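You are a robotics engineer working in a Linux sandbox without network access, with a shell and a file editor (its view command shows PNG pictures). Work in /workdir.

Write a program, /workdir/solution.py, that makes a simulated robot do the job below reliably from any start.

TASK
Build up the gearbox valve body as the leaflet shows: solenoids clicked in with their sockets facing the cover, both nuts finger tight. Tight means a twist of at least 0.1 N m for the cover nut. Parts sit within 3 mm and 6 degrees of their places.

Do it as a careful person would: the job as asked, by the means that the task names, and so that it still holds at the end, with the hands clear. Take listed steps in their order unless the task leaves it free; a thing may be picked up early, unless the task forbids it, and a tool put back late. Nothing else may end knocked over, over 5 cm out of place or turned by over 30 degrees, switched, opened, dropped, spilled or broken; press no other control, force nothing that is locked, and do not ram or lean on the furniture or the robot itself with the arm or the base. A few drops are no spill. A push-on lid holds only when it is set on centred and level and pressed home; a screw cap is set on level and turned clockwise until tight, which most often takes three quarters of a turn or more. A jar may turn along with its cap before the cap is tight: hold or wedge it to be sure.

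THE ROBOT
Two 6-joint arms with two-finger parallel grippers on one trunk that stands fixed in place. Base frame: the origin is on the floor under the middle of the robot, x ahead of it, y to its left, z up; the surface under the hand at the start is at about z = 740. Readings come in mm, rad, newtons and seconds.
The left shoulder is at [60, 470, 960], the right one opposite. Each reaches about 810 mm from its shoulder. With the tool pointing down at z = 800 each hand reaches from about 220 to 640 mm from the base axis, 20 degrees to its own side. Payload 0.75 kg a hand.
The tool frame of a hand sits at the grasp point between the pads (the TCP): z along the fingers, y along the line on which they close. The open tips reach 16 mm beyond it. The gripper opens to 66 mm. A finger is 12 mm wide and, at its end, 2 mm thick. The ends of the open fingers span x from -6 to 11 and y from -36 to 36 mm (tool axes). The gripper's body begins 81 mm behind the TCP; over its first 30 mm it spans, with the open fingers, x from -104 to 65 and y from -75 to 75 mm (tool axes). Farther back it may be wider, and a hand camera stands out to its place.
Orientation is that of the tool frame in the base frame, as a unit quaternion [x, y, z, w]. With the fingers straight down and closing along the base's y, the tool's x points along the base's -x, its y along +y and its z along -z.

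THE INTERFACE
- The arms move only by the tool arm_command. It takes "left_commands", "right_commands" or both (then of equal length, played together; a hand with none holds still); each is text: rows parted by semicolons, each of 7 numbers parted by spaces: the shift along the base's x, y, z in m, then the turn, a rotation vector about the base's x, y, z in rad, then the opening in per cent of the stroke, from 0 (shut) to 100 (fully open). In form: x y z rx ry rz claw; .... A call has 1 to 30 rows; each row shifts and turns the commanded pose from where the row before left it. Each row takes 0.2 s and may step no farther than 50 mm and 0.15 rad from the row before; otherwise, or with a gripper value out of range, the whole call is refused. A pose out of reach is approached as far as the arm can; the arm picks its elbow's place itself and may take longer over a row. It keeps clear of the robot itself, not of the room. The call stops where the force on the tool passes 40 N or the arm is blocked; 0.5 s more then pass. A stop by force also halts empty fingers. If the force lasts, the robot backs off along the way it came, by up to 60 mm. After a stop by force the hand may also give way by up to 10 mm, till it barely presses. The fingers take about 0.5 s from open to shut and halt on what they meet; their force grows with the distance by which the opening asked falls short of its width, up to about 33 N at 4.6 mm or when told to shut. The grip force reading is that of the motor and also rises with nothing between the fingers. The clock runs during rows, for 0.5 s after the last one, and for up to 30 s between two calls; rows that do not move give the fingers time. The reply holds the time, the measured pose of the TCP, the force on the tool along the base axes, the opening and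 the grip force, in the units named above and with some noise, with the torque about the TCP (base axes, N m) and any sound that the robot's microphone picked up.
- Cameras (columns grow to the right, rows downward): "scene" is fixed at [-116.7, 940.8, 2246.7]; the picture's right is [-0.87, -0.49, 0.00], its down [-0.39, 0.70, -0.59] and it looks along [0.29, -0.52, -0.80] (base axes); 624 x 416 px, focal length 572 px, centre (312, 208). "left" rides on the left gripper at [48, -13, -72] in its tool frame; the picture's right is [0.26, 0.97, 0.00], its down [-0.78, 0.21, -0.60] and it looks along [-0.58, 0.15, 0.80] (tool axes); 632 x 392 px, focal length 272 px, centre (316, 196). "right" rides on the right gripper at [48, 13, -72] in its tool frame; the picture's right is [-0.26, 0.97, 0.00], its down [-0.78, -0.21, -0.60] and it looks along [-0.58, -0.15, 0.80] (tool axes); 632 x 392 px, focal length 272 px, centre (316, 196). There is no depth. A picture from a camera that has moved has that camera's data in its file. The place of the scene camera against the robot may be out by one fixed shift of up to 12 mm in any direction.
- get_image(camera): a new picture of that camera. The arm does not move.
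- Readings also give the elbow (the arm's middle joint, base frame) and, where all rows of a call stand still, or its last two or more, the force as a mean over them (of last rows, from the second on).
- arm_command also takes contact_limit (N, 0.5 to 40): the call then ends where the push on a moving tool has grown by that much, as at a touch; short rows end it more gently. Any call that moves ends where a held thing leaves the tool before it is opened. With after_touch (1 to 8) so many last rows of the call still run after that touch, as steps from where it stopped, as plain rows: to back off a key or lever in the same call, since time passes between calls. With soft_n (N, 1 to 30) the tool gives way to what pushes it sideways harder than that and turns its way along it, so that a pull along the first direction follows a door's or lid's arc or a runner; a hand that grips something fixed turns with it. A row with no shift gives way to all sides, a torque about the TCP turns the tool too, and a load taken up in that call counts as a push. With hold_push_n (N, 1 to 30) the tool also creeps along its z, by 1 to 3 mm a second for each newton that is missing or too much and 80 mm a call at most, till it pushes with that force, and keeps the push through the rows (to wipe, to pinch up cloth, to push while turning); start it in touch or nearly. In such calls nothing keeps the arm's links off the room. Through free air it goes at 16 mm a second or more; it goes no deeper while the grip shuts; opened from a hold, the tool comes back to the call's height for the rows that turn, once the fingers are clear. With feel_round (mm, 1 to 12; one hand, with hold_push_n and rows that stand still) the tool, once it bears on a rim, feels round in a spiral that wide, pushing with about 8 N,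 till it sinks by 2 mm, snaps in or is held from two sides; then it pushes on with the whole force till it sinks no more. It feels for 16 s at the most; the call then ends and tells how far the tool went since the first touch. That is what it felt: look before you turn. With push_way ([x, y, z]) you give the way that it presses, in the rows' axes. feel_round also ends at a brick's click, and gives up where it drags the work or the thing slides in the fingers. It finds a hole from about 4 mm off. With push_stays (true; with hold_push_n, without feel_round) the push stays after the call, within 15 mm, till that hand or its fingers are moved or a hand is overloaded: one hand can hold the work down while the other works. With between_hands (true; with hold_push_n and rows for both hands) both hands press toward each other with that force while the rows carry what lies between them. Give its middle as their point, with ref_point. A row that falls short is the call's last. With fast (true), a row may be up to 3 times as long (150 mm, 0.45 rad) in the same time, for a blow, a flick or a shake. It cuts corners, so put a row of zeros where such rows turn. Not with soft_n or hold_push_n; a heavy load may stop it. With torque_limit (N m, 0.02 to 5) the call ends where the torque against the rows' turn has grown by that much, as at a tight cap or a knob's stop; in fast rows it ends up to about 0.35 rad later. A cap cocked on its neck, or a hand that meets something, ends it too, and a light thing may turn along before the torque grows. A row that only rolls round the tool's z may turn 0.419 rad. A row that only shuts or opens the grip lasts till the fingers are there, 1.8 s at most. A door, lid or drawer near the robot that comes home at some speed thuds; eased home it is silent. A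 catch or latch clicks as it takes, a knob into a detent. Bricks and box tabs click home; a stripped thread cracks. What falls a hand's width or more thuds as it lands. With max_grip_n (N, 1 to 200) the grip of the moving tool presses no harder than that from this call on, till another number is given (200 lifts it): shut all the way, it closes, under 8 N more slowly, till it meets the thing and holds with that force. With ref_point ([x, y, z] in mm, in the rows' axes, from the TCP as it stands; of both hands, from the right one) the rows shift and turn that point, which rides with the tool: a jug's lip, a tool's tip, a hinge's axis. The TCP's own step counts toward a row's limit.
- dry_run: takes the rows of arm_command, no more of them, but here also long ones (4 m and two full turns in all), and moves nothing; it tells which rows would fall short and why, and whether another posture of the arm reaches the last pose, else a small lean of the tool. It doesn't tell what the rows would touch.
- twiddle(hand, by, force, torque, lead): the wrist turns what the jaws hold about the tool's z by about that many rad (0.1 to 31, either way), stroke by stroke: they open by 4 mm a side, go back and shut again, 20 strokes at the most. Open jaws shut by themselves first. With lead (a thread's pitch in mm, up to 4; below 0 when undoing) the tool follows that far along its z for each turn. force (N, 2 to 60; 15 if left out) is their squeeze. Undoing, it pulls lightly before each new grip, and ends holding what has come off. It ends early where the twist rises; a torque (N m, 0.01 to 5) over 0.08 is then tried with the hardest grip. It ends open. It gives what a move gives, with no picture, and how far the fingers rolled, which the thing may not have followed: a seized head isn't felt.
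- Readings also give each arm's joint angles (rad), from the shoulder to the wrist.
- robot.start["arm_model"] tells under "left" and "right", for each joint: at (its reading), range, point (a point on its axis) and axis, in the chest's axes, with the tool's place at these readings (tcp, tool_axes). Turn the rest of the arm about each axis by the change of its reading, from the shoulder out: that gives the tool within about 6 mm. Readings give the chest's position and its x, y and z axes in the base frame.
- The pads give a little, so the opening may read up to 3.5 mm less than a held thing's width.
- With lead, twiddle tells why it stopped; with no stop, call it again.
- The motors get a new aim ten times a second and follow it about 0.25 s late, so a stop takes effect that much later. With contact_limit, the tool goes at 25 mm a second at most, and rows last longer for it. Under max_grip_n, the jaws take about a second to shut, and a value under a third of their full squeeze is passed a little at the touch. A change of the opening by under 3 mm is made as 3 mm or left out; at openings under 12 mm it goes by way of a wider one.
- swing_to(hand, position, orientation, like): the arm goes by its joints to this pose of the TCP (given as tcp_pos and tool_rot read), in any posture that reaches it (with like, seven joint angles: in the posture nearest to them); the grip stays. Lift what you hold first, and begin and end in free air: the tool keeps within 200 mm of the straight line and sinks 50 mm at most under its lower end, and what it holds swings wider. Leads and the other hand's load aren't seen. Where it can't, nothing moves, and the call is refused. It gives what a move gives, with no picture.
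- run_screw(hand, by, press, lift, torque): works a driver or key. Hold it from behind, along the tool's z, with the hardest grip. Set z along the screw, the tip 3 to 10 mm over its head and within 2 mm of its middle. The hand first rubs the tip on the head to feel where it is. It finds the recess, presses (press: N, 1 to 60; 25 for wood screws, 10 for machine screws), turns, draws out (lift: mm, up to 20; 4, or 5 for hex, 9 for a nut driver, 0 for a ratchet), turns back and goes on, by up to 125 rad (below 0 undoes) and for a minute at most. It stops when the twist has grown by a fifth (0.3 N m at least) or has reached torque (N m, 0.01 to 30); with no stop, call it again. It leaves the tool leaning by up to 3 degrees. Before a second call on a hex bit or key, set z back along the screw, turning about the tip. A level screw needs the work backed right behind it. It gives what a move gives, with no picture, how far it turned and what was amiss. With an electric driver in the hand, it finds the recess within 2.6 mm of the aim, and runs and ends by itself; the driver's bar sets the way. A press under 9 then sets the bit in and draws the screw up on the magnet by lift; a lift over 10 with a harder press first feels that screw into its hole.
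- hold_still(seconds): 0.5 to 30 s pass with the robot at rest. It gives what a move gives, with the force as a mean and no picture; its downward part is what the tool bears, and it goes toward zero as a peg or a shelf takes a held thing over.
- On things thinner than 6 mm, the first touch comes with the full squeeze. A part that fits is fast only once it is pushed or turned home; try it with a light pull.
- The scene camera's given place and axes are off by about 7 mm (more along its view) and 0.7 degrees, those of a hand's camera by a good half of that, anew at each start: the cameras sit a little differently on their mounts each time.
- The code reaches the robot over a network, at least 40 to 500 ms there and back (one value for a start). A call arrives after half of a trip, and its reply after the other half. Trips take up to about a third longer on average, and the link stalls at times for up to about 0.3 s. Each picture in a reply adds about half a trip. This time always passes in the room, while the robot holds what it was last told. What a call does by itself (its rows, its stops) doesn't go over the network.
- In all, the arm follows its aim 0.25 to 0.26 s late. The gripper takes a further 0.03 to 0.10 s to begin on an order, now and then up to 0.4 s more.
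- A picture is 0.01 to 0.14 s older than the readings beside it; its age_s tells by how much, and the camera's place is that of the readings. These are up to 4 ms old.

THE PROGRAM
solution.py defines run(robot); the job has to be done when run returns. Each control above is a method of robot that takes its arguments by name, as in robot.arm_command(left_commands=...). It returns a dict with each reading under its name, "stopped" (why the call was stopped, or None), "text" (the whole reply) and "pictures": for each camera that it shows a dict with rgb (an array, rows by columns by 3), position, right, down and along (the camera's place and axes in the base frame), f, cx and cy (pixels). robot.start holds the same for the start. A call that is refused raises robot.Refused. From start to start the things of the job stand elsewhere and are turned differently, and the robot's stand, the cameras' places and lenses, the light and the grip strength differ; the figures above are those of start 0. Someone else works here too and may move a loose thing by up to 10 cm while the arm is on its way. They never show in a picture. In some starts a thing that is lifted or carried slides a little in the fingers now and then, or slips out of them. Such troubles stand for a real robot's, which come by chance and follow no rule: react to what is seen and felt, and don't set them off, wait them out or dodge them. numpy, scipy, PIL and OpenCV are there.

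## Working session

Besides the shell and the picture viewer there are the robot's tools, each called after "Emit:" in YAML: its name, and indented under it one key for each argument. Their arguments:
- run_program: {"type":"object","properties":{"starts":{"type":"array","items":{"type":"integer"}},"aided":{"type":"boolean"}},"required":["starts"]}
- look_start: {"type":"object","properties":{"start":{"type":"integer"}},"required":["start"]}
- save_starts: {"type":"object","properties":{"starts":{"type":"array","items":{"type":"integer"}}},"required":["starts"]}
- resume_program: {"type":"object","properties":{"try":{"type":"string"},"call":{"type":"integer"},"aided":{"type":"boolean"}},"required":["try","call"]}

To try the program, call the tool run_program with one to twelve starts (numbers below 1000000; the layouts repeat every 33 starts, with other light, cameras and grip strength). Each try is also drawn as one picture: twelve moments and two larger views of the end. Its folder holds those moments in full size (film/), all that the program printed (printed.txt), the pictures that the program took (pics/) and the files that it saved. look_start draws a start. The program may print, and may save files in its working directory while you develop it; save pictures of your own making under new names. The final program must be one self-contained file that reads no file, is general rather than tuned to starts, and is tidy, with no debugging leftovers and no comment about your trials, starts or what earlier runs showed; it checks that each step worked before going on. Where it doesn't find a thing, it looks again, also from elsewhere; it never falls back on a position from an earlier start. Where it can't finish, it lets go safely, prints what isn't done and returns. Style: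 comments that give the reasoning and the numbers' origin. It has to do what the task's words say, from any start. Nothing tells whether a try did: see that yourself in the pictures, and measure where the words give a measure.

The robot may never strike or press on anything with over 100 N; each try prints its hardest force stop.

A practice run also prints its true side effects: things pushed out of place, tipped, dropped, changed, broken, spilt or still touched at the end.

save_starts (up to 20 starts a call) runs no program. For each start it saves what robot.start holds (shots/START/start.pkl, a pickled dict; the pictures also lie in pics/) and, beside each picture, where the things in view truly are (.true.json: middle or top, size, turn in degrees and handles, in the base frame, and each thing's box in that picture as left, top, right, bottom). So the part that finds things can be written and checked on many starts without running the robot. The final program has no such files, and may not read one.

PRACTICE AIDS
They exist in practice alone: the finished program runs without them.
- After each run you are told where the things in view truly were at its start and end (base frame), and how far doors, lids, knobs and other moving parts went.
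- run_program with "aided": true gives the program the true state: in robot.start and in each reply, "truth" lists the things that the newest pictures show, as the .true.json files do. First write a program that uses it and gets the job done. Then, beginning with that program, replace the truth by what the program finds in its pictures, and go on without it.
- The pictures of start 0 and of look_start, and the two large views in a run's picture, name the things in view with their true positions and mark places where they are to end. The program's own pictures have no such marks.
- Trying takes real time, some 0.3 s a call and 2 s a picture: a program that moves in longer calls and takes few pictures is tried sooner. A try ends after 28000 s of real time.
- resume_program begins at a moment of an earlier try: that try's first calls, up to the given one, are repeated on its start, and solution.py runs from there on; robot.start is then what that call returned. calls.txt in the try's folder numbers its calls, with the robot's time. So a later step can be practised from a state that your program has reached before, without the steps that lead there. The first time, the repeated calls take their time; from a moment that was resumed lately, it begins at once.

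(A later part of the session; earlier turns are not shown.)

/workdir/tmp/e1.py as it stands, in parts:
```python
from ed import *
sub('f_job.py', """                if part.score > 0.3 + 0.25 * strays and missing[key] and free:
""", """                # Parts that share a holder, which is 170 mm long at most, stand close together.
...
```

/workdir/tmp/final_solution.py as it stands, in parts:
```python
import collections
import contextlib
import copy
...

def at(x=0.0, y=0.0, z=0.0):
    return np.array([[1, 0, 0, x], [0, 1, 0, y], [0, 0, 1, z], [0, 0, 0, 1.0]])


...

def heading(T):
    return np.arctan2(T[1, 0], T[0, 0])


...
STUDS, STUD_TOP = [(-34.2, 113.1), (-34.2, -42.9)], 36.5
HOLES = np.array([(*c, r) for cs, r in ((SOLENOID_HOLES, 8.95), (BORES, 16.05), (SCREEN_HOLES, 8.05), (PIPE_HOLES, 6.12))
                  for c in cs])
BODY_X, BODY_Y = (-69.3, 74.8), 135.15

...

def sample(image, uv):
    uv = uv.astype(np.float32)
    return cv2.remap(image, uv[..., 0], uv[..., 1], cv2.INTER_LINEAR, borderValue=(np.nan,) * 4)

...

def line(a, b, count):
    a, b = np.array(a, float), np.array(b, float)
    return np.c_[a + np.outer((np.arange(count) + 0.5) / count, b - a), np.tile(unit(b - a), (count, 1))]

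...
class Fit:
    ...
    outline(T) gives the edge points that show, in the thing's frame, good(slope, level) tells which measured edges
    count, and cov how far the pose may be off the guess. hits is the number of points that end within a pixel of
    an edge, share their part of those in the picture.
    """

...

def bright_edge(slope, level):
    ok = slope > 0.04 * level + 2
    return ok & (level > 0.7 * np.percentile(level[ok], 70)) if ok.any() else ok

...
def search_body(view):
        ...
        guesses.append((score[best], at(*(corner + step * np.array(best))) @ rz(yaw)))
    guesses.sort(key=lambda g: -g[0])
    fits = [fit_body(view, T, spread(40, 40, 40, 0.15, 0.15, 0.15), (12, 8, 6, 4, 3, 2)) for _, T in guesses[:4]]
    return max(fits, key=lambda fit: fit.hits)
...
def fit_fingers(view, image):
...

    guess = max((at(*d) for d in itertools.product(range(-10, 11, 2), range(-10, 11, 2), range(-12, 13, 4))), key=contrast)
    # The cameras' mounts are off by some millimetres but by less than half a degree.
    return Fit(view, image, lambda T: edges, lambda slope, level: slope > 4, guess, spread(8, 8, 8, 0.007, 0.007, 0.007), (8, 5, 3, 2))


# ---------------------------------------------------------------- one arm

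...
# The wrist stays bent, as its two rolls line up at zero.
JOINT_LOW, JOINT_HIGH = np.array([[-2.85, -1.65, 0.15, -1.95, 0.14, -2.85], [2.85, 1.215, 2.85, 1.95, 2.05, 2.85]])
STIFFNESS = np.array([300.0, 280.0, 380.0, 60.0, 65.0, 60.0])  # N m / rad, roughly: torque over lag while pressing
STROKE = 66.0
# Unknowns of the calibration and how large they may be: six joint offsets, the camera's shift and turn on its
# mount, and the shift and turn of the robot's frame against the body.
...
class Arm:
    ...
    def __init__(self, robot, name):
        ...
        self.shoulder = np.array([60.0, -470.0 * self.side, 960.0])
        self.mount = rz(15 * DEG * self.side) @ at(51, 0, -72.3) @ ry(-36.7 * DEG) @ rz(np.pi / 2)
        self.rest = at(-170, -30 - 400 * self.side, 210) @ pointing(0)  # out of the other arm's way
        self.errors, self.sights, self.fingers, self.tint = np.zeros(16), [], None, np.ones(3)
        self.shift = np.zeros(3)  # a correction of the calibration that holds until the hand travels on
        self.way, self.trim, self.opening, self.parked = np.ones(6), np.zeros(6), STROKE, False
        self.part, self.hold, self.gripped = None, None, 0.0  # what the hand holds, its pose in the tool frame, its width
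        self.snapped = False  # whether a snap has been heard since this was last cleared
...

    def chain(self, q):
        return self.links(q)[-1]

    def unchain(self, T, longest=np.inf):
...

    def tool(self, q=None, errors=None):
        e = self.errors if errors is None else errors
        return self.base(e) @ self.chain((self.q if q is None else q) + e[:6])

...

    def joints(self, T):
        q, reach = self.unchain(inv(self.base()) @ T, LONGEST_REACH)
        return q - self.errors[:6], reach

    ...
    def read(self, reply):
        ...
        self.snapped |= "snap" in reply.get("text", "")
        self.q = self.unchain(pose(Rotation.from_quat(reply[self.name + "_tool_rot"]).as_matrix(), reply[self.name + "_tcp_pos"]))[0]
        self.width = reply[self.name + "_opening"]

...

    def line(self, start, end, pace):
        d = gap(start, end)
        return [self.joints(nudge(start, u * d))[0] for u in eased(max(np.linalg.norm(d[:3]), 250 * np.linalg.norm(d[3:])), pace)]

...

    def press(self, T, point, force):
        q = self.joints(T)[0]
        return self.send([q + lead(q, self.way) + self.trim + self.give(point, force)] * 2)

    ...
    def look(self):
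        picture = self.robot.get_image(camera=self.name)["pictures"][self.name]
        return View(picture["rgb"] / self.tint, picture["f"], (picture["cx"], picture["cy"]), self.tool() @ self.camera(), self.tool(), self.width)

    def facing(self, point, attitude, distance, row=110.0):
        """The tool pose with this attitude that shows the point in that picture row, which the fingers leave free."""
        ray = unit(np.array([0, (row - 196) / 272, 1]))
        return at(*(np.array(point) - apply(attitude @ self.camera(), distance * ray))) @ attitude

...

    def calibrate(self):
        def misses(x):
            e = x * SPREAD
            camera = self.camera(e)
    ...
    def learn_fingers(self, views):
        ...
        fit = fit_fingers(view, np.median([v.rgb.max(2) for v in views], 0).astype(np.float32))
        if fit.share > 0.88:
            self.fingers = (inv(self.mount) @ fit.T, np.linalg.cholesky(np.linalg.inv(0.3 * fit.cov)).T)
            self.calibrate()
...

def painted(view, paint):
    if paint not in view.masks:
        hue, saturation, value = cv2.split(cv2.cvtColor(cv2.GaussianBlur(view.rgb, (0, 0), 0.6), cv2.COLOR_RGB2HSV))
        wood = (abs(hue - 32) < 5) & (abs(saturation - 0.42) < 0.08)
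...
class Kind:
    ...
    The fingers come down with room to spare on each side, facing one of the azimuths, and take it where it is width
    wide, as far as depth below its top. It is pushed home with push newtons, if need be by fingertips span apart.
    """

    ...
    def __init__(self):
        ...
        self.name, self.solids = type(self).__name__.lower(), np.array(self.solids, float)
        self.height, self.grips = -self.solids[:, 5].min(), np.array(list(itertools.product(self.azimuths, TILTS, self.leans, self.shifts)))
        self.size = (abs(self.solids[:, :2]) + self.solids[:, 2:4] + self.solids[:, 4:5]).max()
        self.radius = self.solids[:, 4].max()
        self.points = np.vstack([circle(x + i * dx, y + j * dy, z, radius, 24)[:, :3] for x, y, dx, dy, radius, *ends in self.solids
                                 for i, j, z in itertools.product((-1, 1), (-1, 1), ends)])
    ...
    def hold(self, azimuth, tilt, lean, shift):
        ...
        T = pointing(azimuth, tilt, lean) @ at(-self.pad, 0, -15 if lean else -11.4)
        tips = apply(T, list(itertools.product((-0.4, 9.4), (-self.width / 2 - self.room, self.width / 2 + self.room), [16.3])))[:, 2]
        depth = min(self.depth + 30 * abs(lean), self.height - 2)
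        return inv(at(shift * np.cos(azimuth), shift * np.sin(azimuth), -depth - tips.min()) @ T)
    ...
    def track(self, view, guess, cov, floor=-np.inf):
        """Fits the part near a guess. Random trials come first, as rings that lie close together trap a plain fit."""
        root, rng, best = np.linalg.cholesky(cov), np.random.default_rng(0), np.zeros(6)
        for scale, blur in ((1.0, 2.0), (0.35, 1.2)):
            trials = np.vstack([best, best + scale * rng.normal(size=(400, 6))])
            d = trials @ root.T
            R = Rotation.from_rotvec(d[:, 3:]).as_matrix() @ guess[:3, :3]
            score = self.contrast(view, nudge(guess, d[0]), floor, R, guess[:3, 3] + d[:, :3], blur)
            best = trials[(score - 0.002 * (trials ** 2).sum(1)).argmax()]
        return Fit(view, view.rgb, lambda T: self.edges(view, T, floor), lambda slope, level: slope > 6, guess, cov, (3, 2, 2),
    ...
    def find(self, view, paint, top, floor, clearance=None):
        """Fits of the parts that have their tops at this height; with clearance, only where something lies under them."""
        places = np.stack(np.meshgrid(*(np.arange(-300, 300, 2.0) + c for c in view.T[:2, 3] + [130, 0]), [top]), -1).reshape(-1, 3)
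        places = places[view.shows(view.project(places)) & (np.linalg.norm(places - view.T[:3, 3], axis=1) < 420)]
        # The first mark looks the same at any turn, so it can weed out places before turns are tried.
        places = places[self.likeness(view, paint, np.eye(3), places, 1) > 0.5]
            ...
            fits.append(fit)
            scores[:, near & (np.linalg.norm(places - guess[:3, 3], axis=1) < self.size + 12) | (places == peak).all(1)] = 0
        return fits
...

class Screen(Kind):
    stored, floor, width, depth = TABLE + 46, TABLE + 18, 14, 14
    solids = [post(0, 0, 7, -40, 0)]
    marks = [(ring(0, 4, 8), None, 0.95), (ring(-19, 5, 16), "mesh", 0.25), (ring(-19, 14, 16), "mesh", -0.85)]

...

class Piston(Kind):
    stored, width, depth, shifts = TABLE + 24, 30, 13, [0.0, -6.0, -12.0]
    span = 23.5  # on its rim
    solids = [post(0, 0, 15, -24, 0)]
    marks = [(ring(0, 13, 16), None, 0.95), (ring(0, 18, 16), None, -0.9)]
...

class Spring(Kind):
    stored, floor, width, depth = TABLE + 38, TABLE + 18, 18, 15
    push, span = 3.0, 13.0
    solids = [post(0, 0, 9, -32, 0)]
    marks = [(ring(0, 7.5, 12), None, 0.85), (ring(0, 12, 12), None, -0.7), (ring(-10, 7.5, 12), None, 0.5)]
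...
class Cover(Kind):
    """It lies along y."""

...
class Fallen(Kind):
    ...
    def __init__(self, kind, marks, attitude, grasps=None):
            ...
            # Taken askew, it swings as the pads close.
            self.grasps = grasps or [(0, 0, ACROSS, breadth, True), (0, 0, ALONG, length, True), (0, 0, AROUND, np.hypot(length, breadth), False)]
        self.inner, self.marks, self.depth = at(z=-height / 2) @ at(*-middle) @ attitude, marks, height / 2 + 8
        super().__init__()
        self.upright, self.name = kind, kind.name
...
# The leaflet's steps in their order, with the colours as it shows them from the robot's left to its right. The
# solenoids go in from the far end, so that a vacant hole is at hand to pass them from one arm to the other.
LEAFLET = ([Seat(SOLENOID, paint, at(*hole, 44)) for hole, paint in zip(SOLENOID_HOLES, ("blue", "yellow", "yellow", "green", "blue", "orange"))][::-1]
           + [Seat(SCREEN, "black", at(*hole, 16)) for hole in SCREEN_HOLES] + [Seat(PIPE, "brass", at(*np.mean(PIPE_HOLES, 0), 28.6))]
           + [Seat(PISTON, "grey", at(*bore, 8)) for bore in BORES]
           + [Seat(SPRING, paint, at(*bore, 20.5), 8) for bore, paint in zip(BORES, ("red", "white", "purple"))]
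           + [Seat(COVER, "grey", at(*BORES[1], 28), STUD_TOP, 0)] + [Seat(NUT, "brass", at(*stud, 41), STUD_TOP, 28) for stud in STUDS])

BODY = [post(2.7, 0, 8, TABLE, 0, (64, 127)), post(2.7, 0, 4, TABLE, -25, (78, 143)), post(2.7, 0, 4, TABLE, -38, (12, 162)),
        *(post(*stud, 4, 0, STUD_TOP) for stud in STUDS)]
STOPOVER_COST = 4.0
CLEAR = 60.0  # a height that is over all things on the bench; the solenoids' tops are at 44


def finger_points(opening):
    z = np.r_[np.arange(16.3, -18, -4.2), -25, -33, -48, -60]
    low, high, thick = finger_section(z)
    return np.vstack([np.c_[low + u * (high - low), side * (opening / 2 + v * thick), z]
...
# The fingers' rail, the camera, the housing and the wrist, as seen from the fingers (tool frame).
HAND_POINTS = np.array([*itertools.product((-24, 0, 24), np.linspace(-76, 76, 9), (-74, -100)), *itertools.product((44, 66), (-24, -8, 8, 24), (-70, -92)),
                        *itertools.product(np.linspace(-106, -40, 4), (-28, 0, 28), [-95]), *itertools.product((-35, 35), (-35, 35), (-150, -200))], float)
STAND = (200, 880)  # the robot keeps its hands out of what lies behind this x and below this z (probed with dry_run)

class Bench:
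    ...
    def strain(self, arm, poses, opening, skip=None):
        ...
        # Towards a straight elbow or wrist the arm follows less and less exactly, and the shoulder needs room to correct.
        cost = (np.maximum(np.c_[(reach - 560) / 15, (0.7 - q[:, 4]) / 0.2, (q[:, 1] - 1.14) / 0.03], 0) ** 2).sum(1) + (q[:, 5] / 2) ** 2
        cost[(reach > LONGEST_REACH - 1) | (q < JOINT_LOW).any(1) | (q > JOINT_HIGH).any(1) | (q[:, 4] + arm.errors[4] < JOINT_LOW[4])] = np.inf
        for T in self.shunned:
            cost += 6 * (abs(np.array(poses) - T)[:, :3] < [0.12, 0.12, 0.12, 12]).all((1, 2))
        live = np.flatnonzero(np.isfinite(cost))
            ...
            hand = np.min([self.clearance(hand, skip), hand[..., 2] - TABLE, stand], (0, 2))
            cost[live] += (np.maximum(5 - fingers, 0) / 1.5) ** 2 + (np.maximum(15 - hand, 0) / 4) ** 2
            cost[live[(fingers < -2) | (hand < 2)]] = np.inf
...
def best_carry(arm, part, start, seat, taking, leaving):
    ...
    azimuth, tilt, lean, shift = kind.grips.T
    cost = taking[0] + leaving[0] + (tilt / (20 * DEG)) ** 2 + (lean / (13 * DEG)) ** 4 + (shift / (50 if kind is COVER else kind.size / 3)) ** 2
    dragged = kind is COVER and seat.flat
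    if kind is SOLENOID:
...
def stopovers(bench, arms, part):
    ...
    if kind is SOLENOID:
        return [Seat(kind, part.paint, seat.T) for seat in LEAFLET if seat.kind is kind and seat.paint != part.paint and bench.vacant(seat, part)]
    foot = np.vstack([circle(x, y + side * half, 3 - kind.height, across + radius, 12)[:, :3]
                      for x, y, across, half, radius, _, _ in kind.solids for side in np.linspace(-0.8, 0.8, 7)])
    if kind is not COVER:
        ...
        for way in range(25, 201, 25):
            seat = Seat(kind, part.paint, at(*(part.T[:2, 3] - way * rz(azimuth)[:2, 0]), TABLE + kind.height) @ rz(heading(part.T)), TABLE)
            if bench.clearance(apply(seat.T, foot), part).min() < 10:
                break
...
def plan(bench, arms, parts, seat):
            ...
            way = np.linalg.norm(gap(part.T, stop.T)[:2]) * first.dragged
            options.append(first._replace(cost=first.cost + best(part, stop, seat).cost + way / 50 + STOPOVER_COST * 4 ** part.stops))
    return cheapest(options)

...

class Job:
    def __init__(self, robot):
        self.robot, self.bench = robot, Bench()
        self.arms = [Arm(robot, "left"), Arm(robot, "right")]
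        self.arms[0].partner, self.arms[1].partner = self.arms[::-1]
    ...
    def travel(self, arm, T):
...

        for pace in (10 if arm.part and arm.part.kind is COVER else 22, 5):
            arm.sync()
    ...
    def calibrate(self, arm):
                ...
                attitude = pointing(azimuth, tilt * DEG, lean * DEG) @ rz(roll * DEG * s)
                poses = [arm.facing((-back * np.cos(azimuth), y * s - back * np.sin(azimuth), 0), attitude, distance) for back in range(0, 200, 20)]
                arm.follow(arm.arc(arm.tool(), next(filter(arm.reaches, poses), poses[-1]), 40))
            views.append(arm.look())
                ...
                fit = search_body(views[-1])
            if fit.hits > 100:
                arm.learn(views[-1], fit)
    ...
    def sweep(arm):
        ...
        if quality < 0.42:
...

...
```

```bash
cd /workdir/tmp; cp final_solution.py final_before.py; rm -rf src_035; cp -r ../src src_035; cat > e2.py <<'E'
from ed import *
sub('a_geom.py', "import collections\n", '''"""Builds up the gearbox valve body as its leaflet shows.

The joint readings are several degrees off, so each arm first calibrates itself on the body with its hand camera.
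From then on all poses are in the body's frame, in mm: the origin lies in the middle of its top, x points away from
the robot, y to the robot's left and z up.

The parts are found by colour and outline. Each goes through the same steps: a close look, a grip, a look at how it
sits in the fingers, the insertion, and a check that it is home (by its click, its height or its twist). What one arm
cannot both take and fit is stood down for the other. A part that slips or has been moved is looked for anew.
"""

import collections
''')
sub('a_geom.py', """def at(x=0.0, y=0.0, z=0.0):
""", '''def at(x=0.0, y=0.0, z=0.0):
    """A pure shift; rx, ry and rz are pure turns."""
''')
sub('a_geom.py', """def heading(T):
""", '''def heading(T):
    """The azimuth of a pose's x axis."""
''')
sub('a_geom.py', """HOLES = np.array([(*c, r) for cs, r in ((SOLENOID_HOLES, 8.95), (BORES, 16.05), (SCREEN_HOLES, 8.05), (PIPE_HOLES, 6.12))
                  for c in cs])
""", """HOLES = np.array([(*centre, radius)
                  for centres, radius in ((SOLENOID_HOLES, 8.95), (BORES, 16.05), (SCREEN_HOLES, 8.05), (PIPE_HOLES, 6.12))
                  for centre in centres])
""")

sub('b_vision.py', """def sample(image, uv):
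""", '''def sample(image, uv):
    """The image's values at a grid of pixels; not a number outside the picture."""
''')
sub('b_vision.py', """def line(a, b, count):
""", '''def line(a, b, count):
    """Edge points from a to b, as for circle."""
''')
sub('b_vision.py', """    count, and cov how far the pose may be off the guess. hits is the number of points that end within a pixel of
    an edge, share their part of those in the picture.
""", """    count, and cov how far the pose may be off the guess. reaches are the ever shorter ways (pixels) over which edges
    are sought. hits is the number of points that end within a pixel of an edge, share their part of those in view.
""")
sub('b_vision.py', """def bright_edge(slope, level):
""", '''def bright_edge(slope, level):
    """Which edges stand out from the grain and have the brightness of the body's top on one side."""
''')
sub('b_vision.py', """    guesses.sort(key=lambda g: -g[0])
""", """    # The evenly spaced holes also match one place along, so the outline has to decide between the best guesses.
    guesses.sort(key=lambda g: -g[0])
""")
sub('b_vision.py', """    guess = max((at(*d) for d in itertools.product(range(-10, 11, 2), range(-10, 11, 2), range(-12, 13, 4))), key=contrast)
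    # The cameras' mounts are off by some millimetres but by less than half a degree.
    return Fit(view, image, lambda T: edges, lambda slope, level: slope > 4, guess, spread(8, 8, 8, 0.007, 0.007, 0.007), (8, 5, 3, 2))
""", """    # The cameras' mounts are off by some millimetres but by less than half a degree.
    shifts = itertools.product(range(-10, 11, 2), range(-10, 11, 2), range(-12, 13, 4))
    guess, cov = max((at(*d) for d in shifts), key=contrast), spread(8, 8, 8, 0.007, 0.007, 0.007)
    return Fit(view, image, lambda T: edges, lambda slope, level: slope > 4, guess, cov, (8, 5, 3, 2))
""")

sub('c_arm.py', """JOINT_LOW, JOINT_HIGH = np.array([[-2.85, -1.65, 0.15, -1.95, 0.14, -2.85], [2.85, 1.215, 2.85, 1.95, 2.05, 2.85]])
""", """JOINT_LOW = np.array([-2.85, -1.65, 0.15, -1.95, 0.14, -2.85])
JOINT_HIGH = np.array([2.85, 1.215, 2.85, 1.95, 2.05, 2.85])
""")
sub('c_arm.py', "STROKE = 66.0\n", "STROKE = 66.0  # the gripper's full opening\n")
sub('c_arm.py', """        self.mount = rz(15""", """        # The hand camera's nominal pose in the tool frame, from its given place and axes.
        self.mount = rz(15""")
sub('c_arm.py', """        self.errors, self.sights, self.fingers, self.tint = np.zeros(16), [], None, np.ones(3)
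""", """        self.errors, self.tint = np.zeros(16), np.ones(3)  # the calibration (see SPREAD); the camera's colour cast
        self.sights, self.fingers = [], None  # what the calibration rests on: sights of the body and of the fingers
""")
sub('c_arm.py', """        self.way, self.trim, self.opening, self.parked = np.ones(6), np.zeros(6), STROKE, False
""", """        self.way, self.trim = np.ones(6), np.zeros(6)  # each joint's last direction; what lead() has been missing
        self.opening, self.parked = STROKE, False
""")
sub('c_arm.py', """    def chain(self, q):
""", '''    def chain(self, q):
        """The tool's pose in the robot's frame."""
''')
sub('c_arm.py', """    def tool(self, q=None, errors=None):
""", '''    def tool(self, q=None, errors=None):
        """The tool's true pose at these readings, or else at the present ones."""
''')
sub('c_arm.py', """    def joints(self, T):
""", '''    def joints(self, T):
        """The readings at which the tool is at T, and the reach that this needs."""
''')
sub('c_arm.py', """        self.q = self.unchain(pose(Rotation.from_quat(reply[self.name + "_tool_rot"]).as_matrix(), reply[self.name + "_tcp_pos"]))[0]
""", """        # The tool's pose is read more finely than the joint angles, so these are worked back from it.
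        R = Rotation.from_quat(reply[self.name + "_tool_rot"]).as_matrix()
        self.q = self.unchain(pose(R, reply[self.name + "_tcp_pos"]))[0]
""")
sub('c_arm.py', """    def line(self, start, end, pace):
""", '''    def line(self, start, end, pace):
        """A straight way in steps of about pace mm; a turn of 1 rad counts as 250 mm."""
''')
sub('c_arm.py', """    def press(self, T, point, force):
""", '''    def press(self, T, point, force):
        """Aims beyond T by just what the joints give under that force, so that the push is straight down."""
''')
sub('c_arm.py', """        return View(picture["rgb"] / self.tint, picture["f"], (picture["cx"], picture["cy"]), self.tool() @ self.camera(), self.tool(), self.width)
""", """        tool, centre = self.tool(), (picture["cx"], picture["cy"])
        return View(picture["rgb"] / self.tint, picture["f"], centre, tool @ self.camera(), tool, self.width)
""")
sub('c_arm.py', """        ray = unit(np.array([0, (row - 196) / 272, 1]))
""", """        ray = unit(np.array([0, (row - 196) / 272, 1]))  # the nominal centre and focal length are near enough
""")
sub('c_arm.py', """    def calibrate(self):
""", '''    def calibrate(self):
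        """Solves for the errors that best explain the last 30 sights of the body and that of the fingers."""
''')
sub('c_arm.py', """        if fit.share > 0.88:
""", """        if fit.share > 0.88:  # with less of the outline, the fit may have caught on a facet
""")

sub('d_parts.py', """def painted(view, paint):
""", '''def painted(view, paint):
    """The mask of the pixels that show a paint."""
''')
sub('d_parts.py', """    wide, as far as depth below its top. It is pushed home with push newtons, if need be by fingertips span apart.
""", """    wide, as far as depth below its top and pad along the tool's x; leans and shifts are the ways that the grip may
    vary. It is pushed home with push newtons, if need be by fingertips span apart. side names the arm on whose side
    it is stored, and stands tells whether it can stand on the bench. fallen lists its other ways to lie (see Fallen).
""")
sub('d_parts.py', """        self.height, self.grips = -self.solids[:, 5].min(), np.array(list(itertools.product(self.azimuths, TILTS, self.leans, self.shifts)))
        self.size = (abs(self.solids[:, :2]) + self.solids[:, 2:4] + self.solids[:, 4:5]).max()
        self.radius = self.solids[:, 4].max()
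""", """        self.grips = np.array(list(itertools.product(self.azimuths, TILTS, self.leans, self.shifts)))
        self.size = (abs(self.solids[:, :2]) + self.solids[:, 2:4] + self.solids[:, 4:5]).max()
        self.height, self.radius = -self.solids[:, 5].min(), self.solids[:, 4].max()
""")
sub('d_parts.py', """        tips = apply(T, list(itertools.product((-0.4, 9.4), (-self.width / 2 - self.room, self.width / 2 + self.room), [16.3])))[:, 2]
""", """        half = self.width / 2 + self.room
        tips = apply(T, list(itertools.product((-0.4, 9.4), (-half, half), [16.3])))[:, 2]
""")
sub('d_parts.py', "Random trials come first, as rings that lie close together trap a plain fit.", "Random samples come first, as rings that lie close together trap a plain fit.")
sub('d_parts.py', "trials = np.vstack([best,", "samples = np.vstack([best,")
sub('d_parts.py', "d = trials @ root.T", "d = samples @ root.T")
sub('d_parts.py', "best = trials[(score - 0.002 * (trials ** 2).sum(1)).argmax()]", "best = samples[(score - 0.002 * (samples ** 2).sum(1)).argmax()]")
sub('d_parts.py', """        places = np.stack(np.meshgrid(*(np.arange(-300, 300, 2.0) + c for c in view.T[:2, 3] + [130, 0]), [top]), -1).reshape(-1, 3)
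        places = places[view.shows""", """        places = np.stack(np.meshgrid(*(np.arange(-300, 300, 2.0) + c for c in view.T[:2, 3] + [130, 0]), [top]), -1).reshape(-1, 3)
        # Beyond 420 mm a nut is less than nine pixels wide.
        places = places[view.shows""")
sub('d_parts.py', """            scores[:, near & (np.linalg.norm(places - guess""", """            scores[:, near & (np.linalg.norm(places - guess""")
sub('d_parts.py', """class Screen(Kind):
""", '''class Screen(Kind):
    """A black cap on a tube of brass mesh."""

''')
sub('d_parts.py', """class Piston(Kind):
""", '''class Piston(Kind):
    """A cup, open at the top, with a black seal near its foot."""

''')
sub('d_parts.py', """class Spring(Kind):
""", '''class Spring(Kind):
    """It stands loose in its piston, so it needs hardly any push."""

''')
sub('d_parts.py', '''    """It lies along y."""''', '''    """It lies along y, with a hole for a stud near each end and three bosses on its top."""''')
sub('d_parts.py', """            self.grasps = grasps or [(0, 0, ACROSS, breadth, True), (0, 0, ALONG, length, True), (0, 0, AROUND, np.hypot(length, breadth), False)]
""", """            self.grasps = grasps or [(0, 0, ACROSS, breadth, True), (0, 0, ALONG, length, True),
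                                     (0, 0, AROUND, np.hypot(length, breadth), False)]
""")

sub('e_plan.py', """# solenoids go in from the far end, so that a vacant hole is at hand to pass them from one arm to the other.
LEAFLET = ([Seat(SOLENOID, paint, at(*hole, 44)) for hole, paint in zip(SOLENOID_HOLES, ("blue", "yellow", "yellow", "green", "blue", "orange"))][::-1]
           + [Seat(SCREEN, "black", at(*hole, 16)) for hole in SCREEN_HOLES] + [Seat(PIPE, "brass", at(*np.mean(PIPE_HOLES, 0), 28.6))]
           + [Seat(PISTON, "grey", at(*bore, 8)) for bore in BORES]
           + [Seat(SPRING, paint, at(*bore, 20.5), 8) for bore, paint in zip(BORES, ("red", "white", "purple"))]
           + [Seat(COVER, "grey", at(*BORES[1], 28), STUD_TOP, 0)] + [Seat(NUT, "brass", at(*stud, 41), STUD_TOP, 28) for stud in STUDS])

BODY = [""", """# solenoids go in from the far end, so that a vacant hole is at hand to pass them from one arm to the other.
# The heights are those of the parts' tops when they are home, as measured with the hand cameras.
SOLENOID_PAINTS, SPRING_PAINTS = ("blue", "yellow", "yellow", "green", "blue", "orange"), ("red", "white", "purple")
LEAFLET = ([Seat(SOLENOID, paint, at(*hole, 44)) for hole, paint in zip(SOLENOID_HOLES, SOLENOID_PAINTS)][::-1]
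           + [Seat(SCREEN, "black", at(*hole, 16)) for hole in SCREEN_HOLES]
           + [Seat(PIPE, "brass", at(*np.mean(PIPE_HOLES, 0), 28.6))]
           + [Seat(PISTON, "grey", at(*bore, 8)) for bore in BORES]
           + [Seat(SPRING, paint, at(*bore, 20.5), 8) for bore, paint in zip(BORES, SPRING_PAINTS)]
           + [Seat(COVER, "grey", at(*BORES[1], 28), STUD_TOP, 0)]
           + [Seat(NUT, "brass", at(*stud, 41), STUD_TOP, 28) for stud in STUDS])

# The body as an obstacle: the block, its foot plate, the lugs of that, and the studs.
BODY = [""")
sub('e_plan.py', "STOPOVER_COST = 4.0\n", "STOPOVER_COST = 4.0  # a second grip and release weigh as much as four slightly awkward things (see Bench.strain)\n")
sub('e_plan.py', """def finger_points(opening):
""", '''def finger_points(opening):
    """Points on the surface of both fingers (tool frame)."""
''')
sub('e_plan.py', """HAND_POINTS = np.array([*itertools.product((-24, 0, 24), np.linspace(-76, 76, 9), (-74, -100)), *itertools.product((44, 66), (-24, -8, 8, 24), (-70, -92)),
                        *itertools.product(np.linspace(-106, -40, 4), (-28, 0, 28), [-95]), *itertools.product((-35, 35), (-35, 35), (-150, -200))], float)
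""", """HAND_POINTS = spots(*itertools.product((-24, 0, 24), np.linspace(-76, 76, 9), (-74, -100)),
                    *itertools.product((44, 66), (-24, -8, 8, 24), (-70, -92)),
                    *itertools.product(np.linspace(-106, -40, 4), (-28, 0, 28), [-95]),
                    *itertools.product((-35, 35), (-35, 35), (-150, -200)))
""")
sub('e_plan.py', """        cost = (np.maximum(np.c_[(reach - 560) / 15, (0.7 - q[:, 4]) / 0.2, (q[:, 1] - 1.14) / 0.03], 0) ** 2).sum(1) + (q[:, 5] / 2) ** 2
        cost[(reach > LONGEST_REACH - 1) | (q < JOINT_LOW).any(1) | (q > JOINT_HIGH).any(1) | (q[:, 4] + arm.errors[4] < JOINT_LOW[4])] = np.inf
        for T in self.shunned:
""", """        excess = np.c_[(reach - 560) / 15, (0.7 - q[:, 4]) / 0.2, (q[:, 1] - 1.14) / 0.03]
        cost = (np.maximum(excess, 0) ** 2).sum(1) + (q[:, 5] / 2) ** 2
        cost[(q < JOINT_LOW).any(1) | (q > JOINT_HIGH).any(1)] = np.inf
        cost[(reach > LONGEST_REACH - 1) | (q[:, 4] + arm.errors[4] < JOINT_LOW[4])] = np.inf
        for T in self.shunned:  # anything within about 7 degrees and 12 mm counts as the same pose
""")
sub('e_plan.py', """            cost[live] += (np.maximum(5 - fingers""", """            # The fingers should keep 5 mm clear and the rest of the hand, whose shape is known less well, 15 mm.
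            cost[live] += (np.maximum(5 - fingers""")
sub('e_plan.py', """    cost = taking[0] + leaving[0] + (tilt / (20 * DEG)) ** 2 + (lean / (13 * DEG)) ** 4 + (shift / (50 if kind is COVER else kind.size / 3)) ** 2
""", """    # An upright, square and central grip holds best; each divisor is how much of the opposite is slightly awkward.
    cost = taking[0] + leaving[0] + (tilt / (20 * DEG)) ** 2 + (lean / (13 * DEG)) ** 4
    cost += (shift / (50 if kind is COVER else kind.size / 3)) ** 2
""")
sub('e_plan.py', """        return [Seat(kind, part.paint, seat.T) for seat in LEAFLET if seat.kind is kind and seat.paint != part.paint and bench.vacant(seat, part)]
""", """        return [Seat(kind, part.paint, seat.T) for seat in LEAFLET
                if seat.kind is kind and seat.paint != part.paint and bench.vacant(seat, part)]
""")
sub('e_plan.py', """            seat = Seat(kind, part.paint, at(*(part.T[:2, 3] - way * rz(azimuth)[:2, 0]), TABLE + kind.height) @ rz(heading(part.T)), TABLE)
""", """            place = at(*(part.T[:2, 3] - way * rz(azimuth)[:2, 0]), TABLE + kind.height)
            seat = Seat(kind, part.paint, place @ rz(heading(part.T)), TABLE)
""")
sub('e_plan.py', """            options.append(first._replace(cost=first.cost + best(part, stop, seat).cost + way / 50 + STOPOVER_COST * 4 ** part.stops))
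""", """            # Each further stopover costs four times as much, so that a part is not passed to and fro.
            cost = first.cost + best(part, stop, seat).cost + way / 50 + STOPOVER_COST * 4 ** part.stops
            options.append(first._replace(cost=cost))
""")

sub('f_job.py', """class Job:
""", '''class Job:
    """The work of both arms. Only one moves at a time, while the other waits at its side."""

''')
sub('f_job.py', """        for pace in (10 if arm.part""", """        # The cover is heavy and goes slowly; a slower pace still is kept for a second attempt.
        for pace in (10 if arm.part""")
sub('f_job.py', """                poses = [arm.facing((-back * np.cos(azimuth), y * s - back * np.sin(azimuth), 0), attitude, distance) for back in range(0, 200, 20)]
""", """                poses = [arm.facing((-nearer * np.cos(azimuth), y * s - nearer * np.sin(azimuth), 0), attitude, distance)
                         for nearer in range(0, 200, 20)]
""")
sub('f_job.py', """            if fit.hits > 100:
""", """            if fit.hits > 100:  # about a quarter of the outline
""")
sub('f_job.py', """        \"\"\"Rows of places that cover an arm's side of the bench, each with the hand's tilt for looking at them.\"\"\"
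""", """        \"\"\"Rows of places that cover what an arm reaches of the bench, each with the hand's tilt for looking at them.\"\"\"
""")
sub('f_job.py', """                if part.score > 0.3 + 0.25 * strays and""", """                # One good sighting will do for a stored part; a stray has so many ways to lie that it needs more.
                if part.score > 0.3 + 0.25 * strays and""")
sub('f_job.py', """        if quality < 0.42:
""", """        if quality < 0.42:  # grain and shadows match up to about that share of an outline
""")
sub('f_job.py', """        merit = quality ** 3""", """        # The pose is taken from the clearest and nearest sighting.
        merit = quality ** 3""")
sub('f_job.py', """        near = [(arm, [(x + dx, y + dy, TABLE + 15) for dx in (-120, -50, 20, 90)], tilt * DEG) for dy, tilt in ((0, 10), (90, 20), (-90, 20))]
        self.search(collections.Counter([(part.kind.upright, part.paint)]), near + self.sweep(arm) + self.sweep(arm.partner), True)
""", """        near = [(arm, [(x + dx, y + dy, TABLE + 15) for dx in (-120, -50, 20, 90)], tilt * DEG)
                for dy, tilt in ((0, 10), (90, 20), (-90, 20))]
        stock = collections.Counter([(part.kind.upright, part.paint)])
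        self.search(stock, near + self.sweep(arm) + self.sweep(arm.partner), True)
""")
sub('f_job.py', """        fit = fit_body(view, np.eye(4), spread(1.5, 1.5, 1.5, 0.006, 0.006, 0.006), (5, 3, 2), lambda places: self.bench.hides(view, places))
""", """        hidden = functools.partial(self.bench.hides, view)
        fit = fit_body(view, np.eye(4), spread(1.5, 1.5, 1.5, 0.006, 0.006, 0.006), (5, 3, 2), hidden)
""")
sub('f_job.py', "(12, 8, 5, 3, 2), lambda places: self.bench.hides(view, places))", "(12, 8, 5, 3, 2), hidden)")
sub('f_job.py', """        shapes = [kind] + [shape for shape in (kind.upright, *kind.upright.fallen) if part.stray and shape is not kind and shape.height == kind.height]
        best = (0.42, None, None)
        for doubt, shape in itertools.product((3, 6, 10), shapes):
            fit = shape.track(view, part.T, spread(doubt, doubt, 1.5, 0.004, 0.004, 0.2 if kind is NUT or part.stray else 0.05), part.floor)
""", """        shapes = [kind] + [shape for shape in (kind.upright, *kind.upright.fallen)
                           if part.stray and shape is not kind and shape.height == kind.height]
        best, turn = (0.42, None, None), 0.2 if kind is NUT or part.stray else 0.05
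        for doubt, shape in itertools.product((3, 6, 10), shapes):
            fit = shape.track(view, part.T, spread(doubt, doubt, 1.5, 0.004, 0.004, turn), part.floor)
""")
sub('f_job.py', """    def pick(self, carry):
""", '''    def pick(self, carry):
        """Grips the part, checks its width, and draws it out of any hole."""
''')
sub('f_job.py', """            least, most = 0.95 * min(carry.width, kind.upright.width, kind.upright.height) - 4, carry.width * (1.22 if carry.dragged else 1.12)
""", """            least = 0.95 * min(carry.width, kind.upright.width, kind.upright.height) - 4
            most = carry.width * (1.22 if carry.dragged else 1.12)
""")
sub('f_job.py', """    def let_go(self, arm, T, floor):
""", '''    def let_go(self, arm, T, floor):
        """Leaves the part at T. The fingers open by 4 mm a side only, so as not to meet its neighbours."""
''')
sub('f_job.py', """    def drag(self, carry):
""", '''    def drag(self, carry):
        """Draws the cover over the bench to where the arm can lift it."""
''')
sub('f_job.py', """            T = at(radius * np.cos(angle), radius * np.sin(angle), seat.mouth + kind.height - seat.T[2, 3]) @ seat.T @ carry.last @ inv(arm.hold)
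""", """            offset = at(radius * np.cos(angle), radius * np.sin(angle), seat.mouth + kind.height - seat.T[2, 3])
            T = offset @ seat.T @ carry.last @ inv(arm.hold)
""")
sub('f_job.py', """        for radius, count in ((0, 2),""", """        # The holes' chamfers are 1 mm wide, so the rings lie about that far apart.
        for radius, count in ((0, 2),""")
sub('f_job.py', """            doubts += [(high, spread(aside, aside, 8, 0.05, 0.05, 4 * turn)) for high, aside in ((8, 0.8), (place.floor + kind.height - T[2, 3], 4))]
""", """            # Part of the way into its hole, or standing on the rim.
            doubts += [(high, spread(aside, aside, 8, 0.05, 0.05, 4 * turn))
                       for high, aside in ((8, 0.8), (place.floor + kind.height - T[2, 3], 4))]
""")
sub('f_job.py', """            if kind is not SOLENOID and (high < 1.2""", """            # Sight and touch each tell the height to about 1 mm, and 3 mm are allowed.
            if kind is not SOLENOID and (high < 1.2""")
sub('f_job.py', """            if tries_left:
                felt""", """            if tries_left:  # push fits take up to 25 N, and the robot stops at 40
                felt""")
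sub('f_job.py', """            if arm.roll(ROLL * arm.side, 0.18, torque_limit=0.15) or""", """            # Half as much again as the 0.1 N m asked for.
            if arm.roll(ROLL * arm.side, 0.18, torque_limit=0.15) or""")
sub('f_job.py', """    def prepare(self):
""", '''    def prepare(self):
        """Calibrates each arm and finds the parts on its side."""
''')
sub('f_job.py', """            arm.errors[12:] = self.arms[0].errors[12:]
""", """            arm.errors[12:] = self.arms[0].errors[12:]  # the second arm begins with where the first has found the body
""")
sub('e_plan.py', "STOPOVER_COST = 4.0  #", "HOPELESS_COST = 80.0  # at this cost the fingers all but touch something, or the arm is at its limits\nSTOPOVER_COST = 4.0  #")
sub('f_job.py', "carry.cost < 80", "carry.cost < HOPELESS_COST", 2)
sub('x7.py', "def run(robot):\n", 'def run(robot):\n    """Fits the parts in the leaflet\'s order, each checked before the next, and ends with the hands clear."""\n')
E
python3 e2.py && python3 final.py; python3 - <<'E'
import sys; sys.path.insert(0,'/workdir/tmp')
from d import *
print(len(BODY_LINES), len(BODY_RIMS), len(body_outline(np.array([-100,0,200.]))))
E
awk 'length>120 {print NR": "$0}' final_solution.py
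```

```text
1834 lines; {120: 67, 130: 22, 140: 5, 150: 0}
246 296 403
100:                   for centres, radius in ((SOLENOID_HOLES, 8.95), (BORES, 16.05), (SCREEN_HOLES, 8.05), (PIPE_HOLES, 6.12))
134:     """Edge points as rows of place and direction. Outlines run anticlockwise, seen from above, round the darker side."""
257:     top = np.nan_to_num(np.log(view.plan(np.ascontiguousarray(view.rgb[..., 2]), 0, corner, (700, 700), step) + 25), nan=4.0)
287:     # The fingers have a third of the bench's brightness at most; cutting that off keeps their facets from passing for edges.
351:         self.part, self.hold, self.gripped = None, None, 0.0  # what the hand holds, its pose in the tool frame, its width
376:         bend = np.arccos(np.clip((min(reach, longest) ** 2 - UPPER_ARM ** 2 - FOREARM ** 2) / (2 * UPPER_ARM * FOREARM), -1, 1))
377:         lift = np.arctan2(np.hypot(w[0], w[1]), w[2]) - np.arctan2(FOREARM * np.sin(bend), UPPER_ARM + FOREARM * np.cos(bend))
498:         return [self.joints(nudge(start, u * d))[0] for u in eased(max(np.linalg.norm(d[:3]), 250 * np.linalg.norm(d[3:])), pace)]
604:             out = [x] + [weight @ gap(np.eye(4), self.tool(q, e) @ camera @ seen) for q, seen, weight in self.sights[-30:]]
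610:         self.errors = least_squares(misses, self.errors / SPREAD, loss="soft_l1", f_scale=2.0, x_scale="jac", max_nfev=12).x * SPREAD
635:           "blue": (205, 235, 0.45, 1, 0.2, 9), "red": (-20, 13, 0.33, 1, 0.25, 9), "purple": (245, 295, 0.25, 1, 0.2, 9),
639: FINGER = np.array([[-74, -22, 22, 24], [-48, -26, 28, 27], [-33, -21, 20, 22], [-9, -9.5, 14.6, 13], [16.3, -0.4, 9.4, 2.5]])
683:     return ((u < 1) & (x > low - 1) & (x < high + 1) & (abs(y) > inner) & (abs(y) < view.width / 2 + thick + 0.5)).any(1)
691:     """What shows of a ring on a cylinder: all of it on an end that faces the eye (1 top, -1 bottom), else the near side."""
693:     return edges if face * (eye[2] - z) > 0 else edges[edges[:, :2] @ eye[:2] > radius * (1.5 * radius + 0.2 * np.hypot(*eye[:2]))]
704:     return flanks(eye, line((0, 0, top), (0, 0, bottom), int(1 + (top - bottom) / 2.5 * np.sqrt(1 - steep ** 2))), radius)
736:         self.points = np.vstack([circle(x + i * dx, y + j * dy, z, radius, 24)[:, :3] for x, y, dx, dy, radius, *ends in self.solids
760:         return edges[(distances(rays, self.solids).min(1) > -1.5) & (places[:, 2] > floor) & ~behind_fingers(view, places)]
792:         return Fit(view, view.rgb, lambda T: self.edges(view, T, floor), lambda slope, level: slope > 6, guess, cov, (3, 2, 2),
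804:         """Fits of the parts that have their tops at this height; with clearance, only where something lies under them."""
805:         places = np.stack(np.meshgrid(*(np.arange(-300, 300, 2.0) + c for c in view.T[:2, 3] + [130, 0]), [top]), -1).reshape(-1, 3)
821:                     value = self.contrast(view, at(*peak) @ R, floor, R[:3, :3], places[live], 1.5) * np.sqrt(score[live])
824:             fit = self.track(view, guess, spread(2, 2, 1.2, 0.005, 0.005, 3 / self.size if self.period else 0.01), floor)
826:             hidden = any(behind_fingers(view, apply(fit.T, points[:, :3])).any() for points, own, _ in self.marks if own == "dark")
829:             scores[:, near & (np.linalg.norm(places - guess[:3, 3], axis=1) < self.size + 12) | (places == peak).all(1)] = 0
841:              (np.vstack([ring(0, 17, 12)[[0, 1, 2, 3, 9, 10, 11], :3], spots((-19, 12, 0), (-19, -12, 0), (-26, 0, 0))]), None, -0.75)]
846:         edges = [top[top[:, 0] > -9.5], polygon([(-13, 7.7), (-23, 7.7), (-23, -7.7), (-13, -7.7)], 0.5, 5), barrel(eye, 13.7, -2, -42),
850:             edges += [line((-23.2, -5, z), (-23.2, 5, z), 5) for z in (-3, -14)] + [line((-23.2, y, -4), (-23.2, y, -13), 4) for y in (-5.9, 5.9)]
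862:         return [rim(eye, -1.1, 6.85, 1), barrel(eye, 6.95, -1, -38), rim(eye, -13.4, 6.9), rim(eye, -34.3, 6.9), rim(eye, -38.8, 6.85, -1)]
872:              (spots(*itertools.product((-2, 2), range(-14, 15, 4), [-5]), *itertools.product((-2, 2), (-22, 22), (-13, -20, -27))), None, 0.7),
922:         return ([line((x, -82, 0), (x, 82, 0), 36) for x in (-22, 22)] + [line((-15, y, 0), (15, y, 0), 10) for y in (-90, 90)]
939:         side = [flanks(eye, line((0, 0, -0.5), (0, 0, -10), 8), 7.1), rim(eye, 0, 7.1), rim(eye, -10.5, 8), rim(eye, -13, 8.45, -int(slope < -0.3))]
976: Fallen(PISTON, [(ring(0, 2.5, 6), None, 0.6), (back(15, [-6.7]), "dark", 0.5), (back(15, (-2, 2, 6, 10)), None, 0.7)], ry(np.pi / 2))
978: Fallen(NUT, [(ring(-2, 2.5, 6), None, 0.8), (back(7, (-5, -1, 3)), None, 0.8), (ring(-8, 14, 12), None, -0.7)], ry(97 * DEG))
979: Fallen(SPRING, [(ring(-2, 3, 6), None, 0.5), (back(8, range(-14, 15, 4)), None, 0.7), (ring(-9, 22, 12), None, -0.7)], ry(np.pi / 2))
980: Fallen(SCREEN, [(ring(-1, 2.5, 6), "brass", 0.5), (back(7, (10, 14, 18)), None, 0.7), (back(7, (-10, -5, 0, 4)), "brass", 0.5)], ry(np.pi / 2))
981: Fallen(PIPE, [(ring(-4, 23.5, 24), None, 0.4), (np.vstack([back(5, (-22, -12, -2, 8), y) for y in (-22, 22)]), None, 0.6),
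983:        [(5, 0, ACROSS, 54, True), (-10, -22, ACROSS, 10, False), (-10, 22, ACROSS, 10, False), (21.5, 0, ALONG, 10, False)])
984: # A solenoid rolls until its socket rests on the bench, 17 degrees below the level. It is taken by cap and socket, or by its stem.
988:                       (spots(*itertools.product((19, 24, 29), [26 * way], [-14]), *itertools.product((-8, -14), (-5, 0, 5), [-4])), None, -0.7)],
1034: BODY = [post(2.7, 0, 8, TABLE, 0, (64, 127)), post(2.7, 0, 4, TABLE, -25, (78, 143)), post(2.7, 0, 4, TABLE, -38, (12, 162)),
1075:         for T, solids in [(part.T, part.kind.solids) for part in self.loose + self.fitted if part is not skip] + self.holders:
1085:         floors = {TABLE, 0.0, *(T[2, 3] for T, _ in self.holders), *(28.0 for part in self.fitted if part.kind is COVER)}
1099:         # Towards a straight elbow or wrist the arm follows less and less exactly, and the shoulder needs room to correct.
1108:             fingers, hand = (np.array([apply(poses[i], points) for i in live]) for points in (finger_points(opening), HAND_POINTS))
1148:         # It weighs about 5 N, which is all that the shoulder can raise at 600 mm, and hangs level only in a square grip.
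1193:         return cheapest(best_carry(arm, part, start.T, goal, grips(arm, part, start), grips(arm, part, goal)) for arm in arms)
1216:     poses = [at(*point) @ pointing(azimuth, tilt) @ at(-part.kind.pad, 0, -11.4) for azimuth in azimuths for tilt in SWINGS]
1217:     poses = np.array([at(z=max(0, floor + 2 - apply(T, [(-0.4, 0, 16.3), (9.4, 0, 16.3)])[:, 2].min())) @ T for T in poses])
1218:     return poses, bench.strain(arm, poses, width + 2 * part.kind.room, part) + np.tile((SWINGS / (45 * DEG)) ** 4, len(azimuths))
1224:     seats = [Seat(kind, part.paint, hole.T @ rz(turn), hole.mouth) for hole in bench.holes if hole.kind is kind and bench.vacant(hole, part)
1230:         costs += [(heading(seat.T) / 2) ** 2 if kind is SOLENOID else STOPOVER_COST * (seat is not goal) for seat in seats]
1247:         takes, taking = hands(bench, arm, part, apply(part.T, (x, y, -shape.height / 2)), part.floor, heading(part.T) + azimuths, width)
1255:             puts, leaving = hands(bench, arm, part, (*seat.T[:2, 3], TABLE + min(kind.radius, kind.height / 2)), TABLE, AROUND, width)
1259:             later = leaving.reshape(12, -1)[np.rint(np.arctan2(-feet[..., 1], -feet[..., 0]) / AROUND[1]).astype(int), 1]
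1262:                 ending = np.minimum(toppling(slant, tipping), toppling(abs(slant - np.pi / 2), np.pi / 2 - tipping) + later)
1337:         for y, roll, tilt, lean, distance in ((30, 0, 0, 0, 300), (40, 60, 0, 0, 210), (50, 0, 0, 22, 200), (60, 0, -20, 0, 220),
1338:                                               (40, -60, 0, 0, 210), (50, 0, 0, -22, 200), (0, 0, 25, 0, 190), (70, 20, 0, 0, 160)):
1342:                 poses = [arm.facing((-nearer * np.cos(azimuth), y * s - nearer * np.sin(azimuth), 0), attitude, distance)
1392:                 middle = np.median([other.T[:2, 3] for other in seen if other.floor == part.floor and other.score >= part.score], 0)
1451:             sure = shape.sureness(view, part.paint, fit) * (fit.hits >= 20) - 0.08 * (shape is not kind) - 0.01 * (doubt - 3)
1537:         """Holds the part's foot over the mouth of its seat, again and again, and yields the hand's pose for touching it.
1580:         T = at(z=max(0, seat.floor + (3.5 if kind is SPRING else 1) - apply(T, finger_points(arm.width))[:, 2].min())) @ T
1616:         cost = self.bench.strain(arm, [T for _, T in options], kind.span, part) + [(tilt / (20 * DEG)) ** 2 for tilt, _ in options]
1760:             carry = cheapest(carry for part in parts if part not in standing for carry in turnovers(bench, self.arms, part, seat))
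1767:             self.search(collections.Counter({sort: max(1, len(parts))}), self.sweep(arm) + self.sweep(arm.partner), True)
1831:         print(f"Stopped: {trouble}. Not fitted:", ", ".join(f"{seat.paint} {seat.kind.name}" for seat in LEAFLET[done:]))
```

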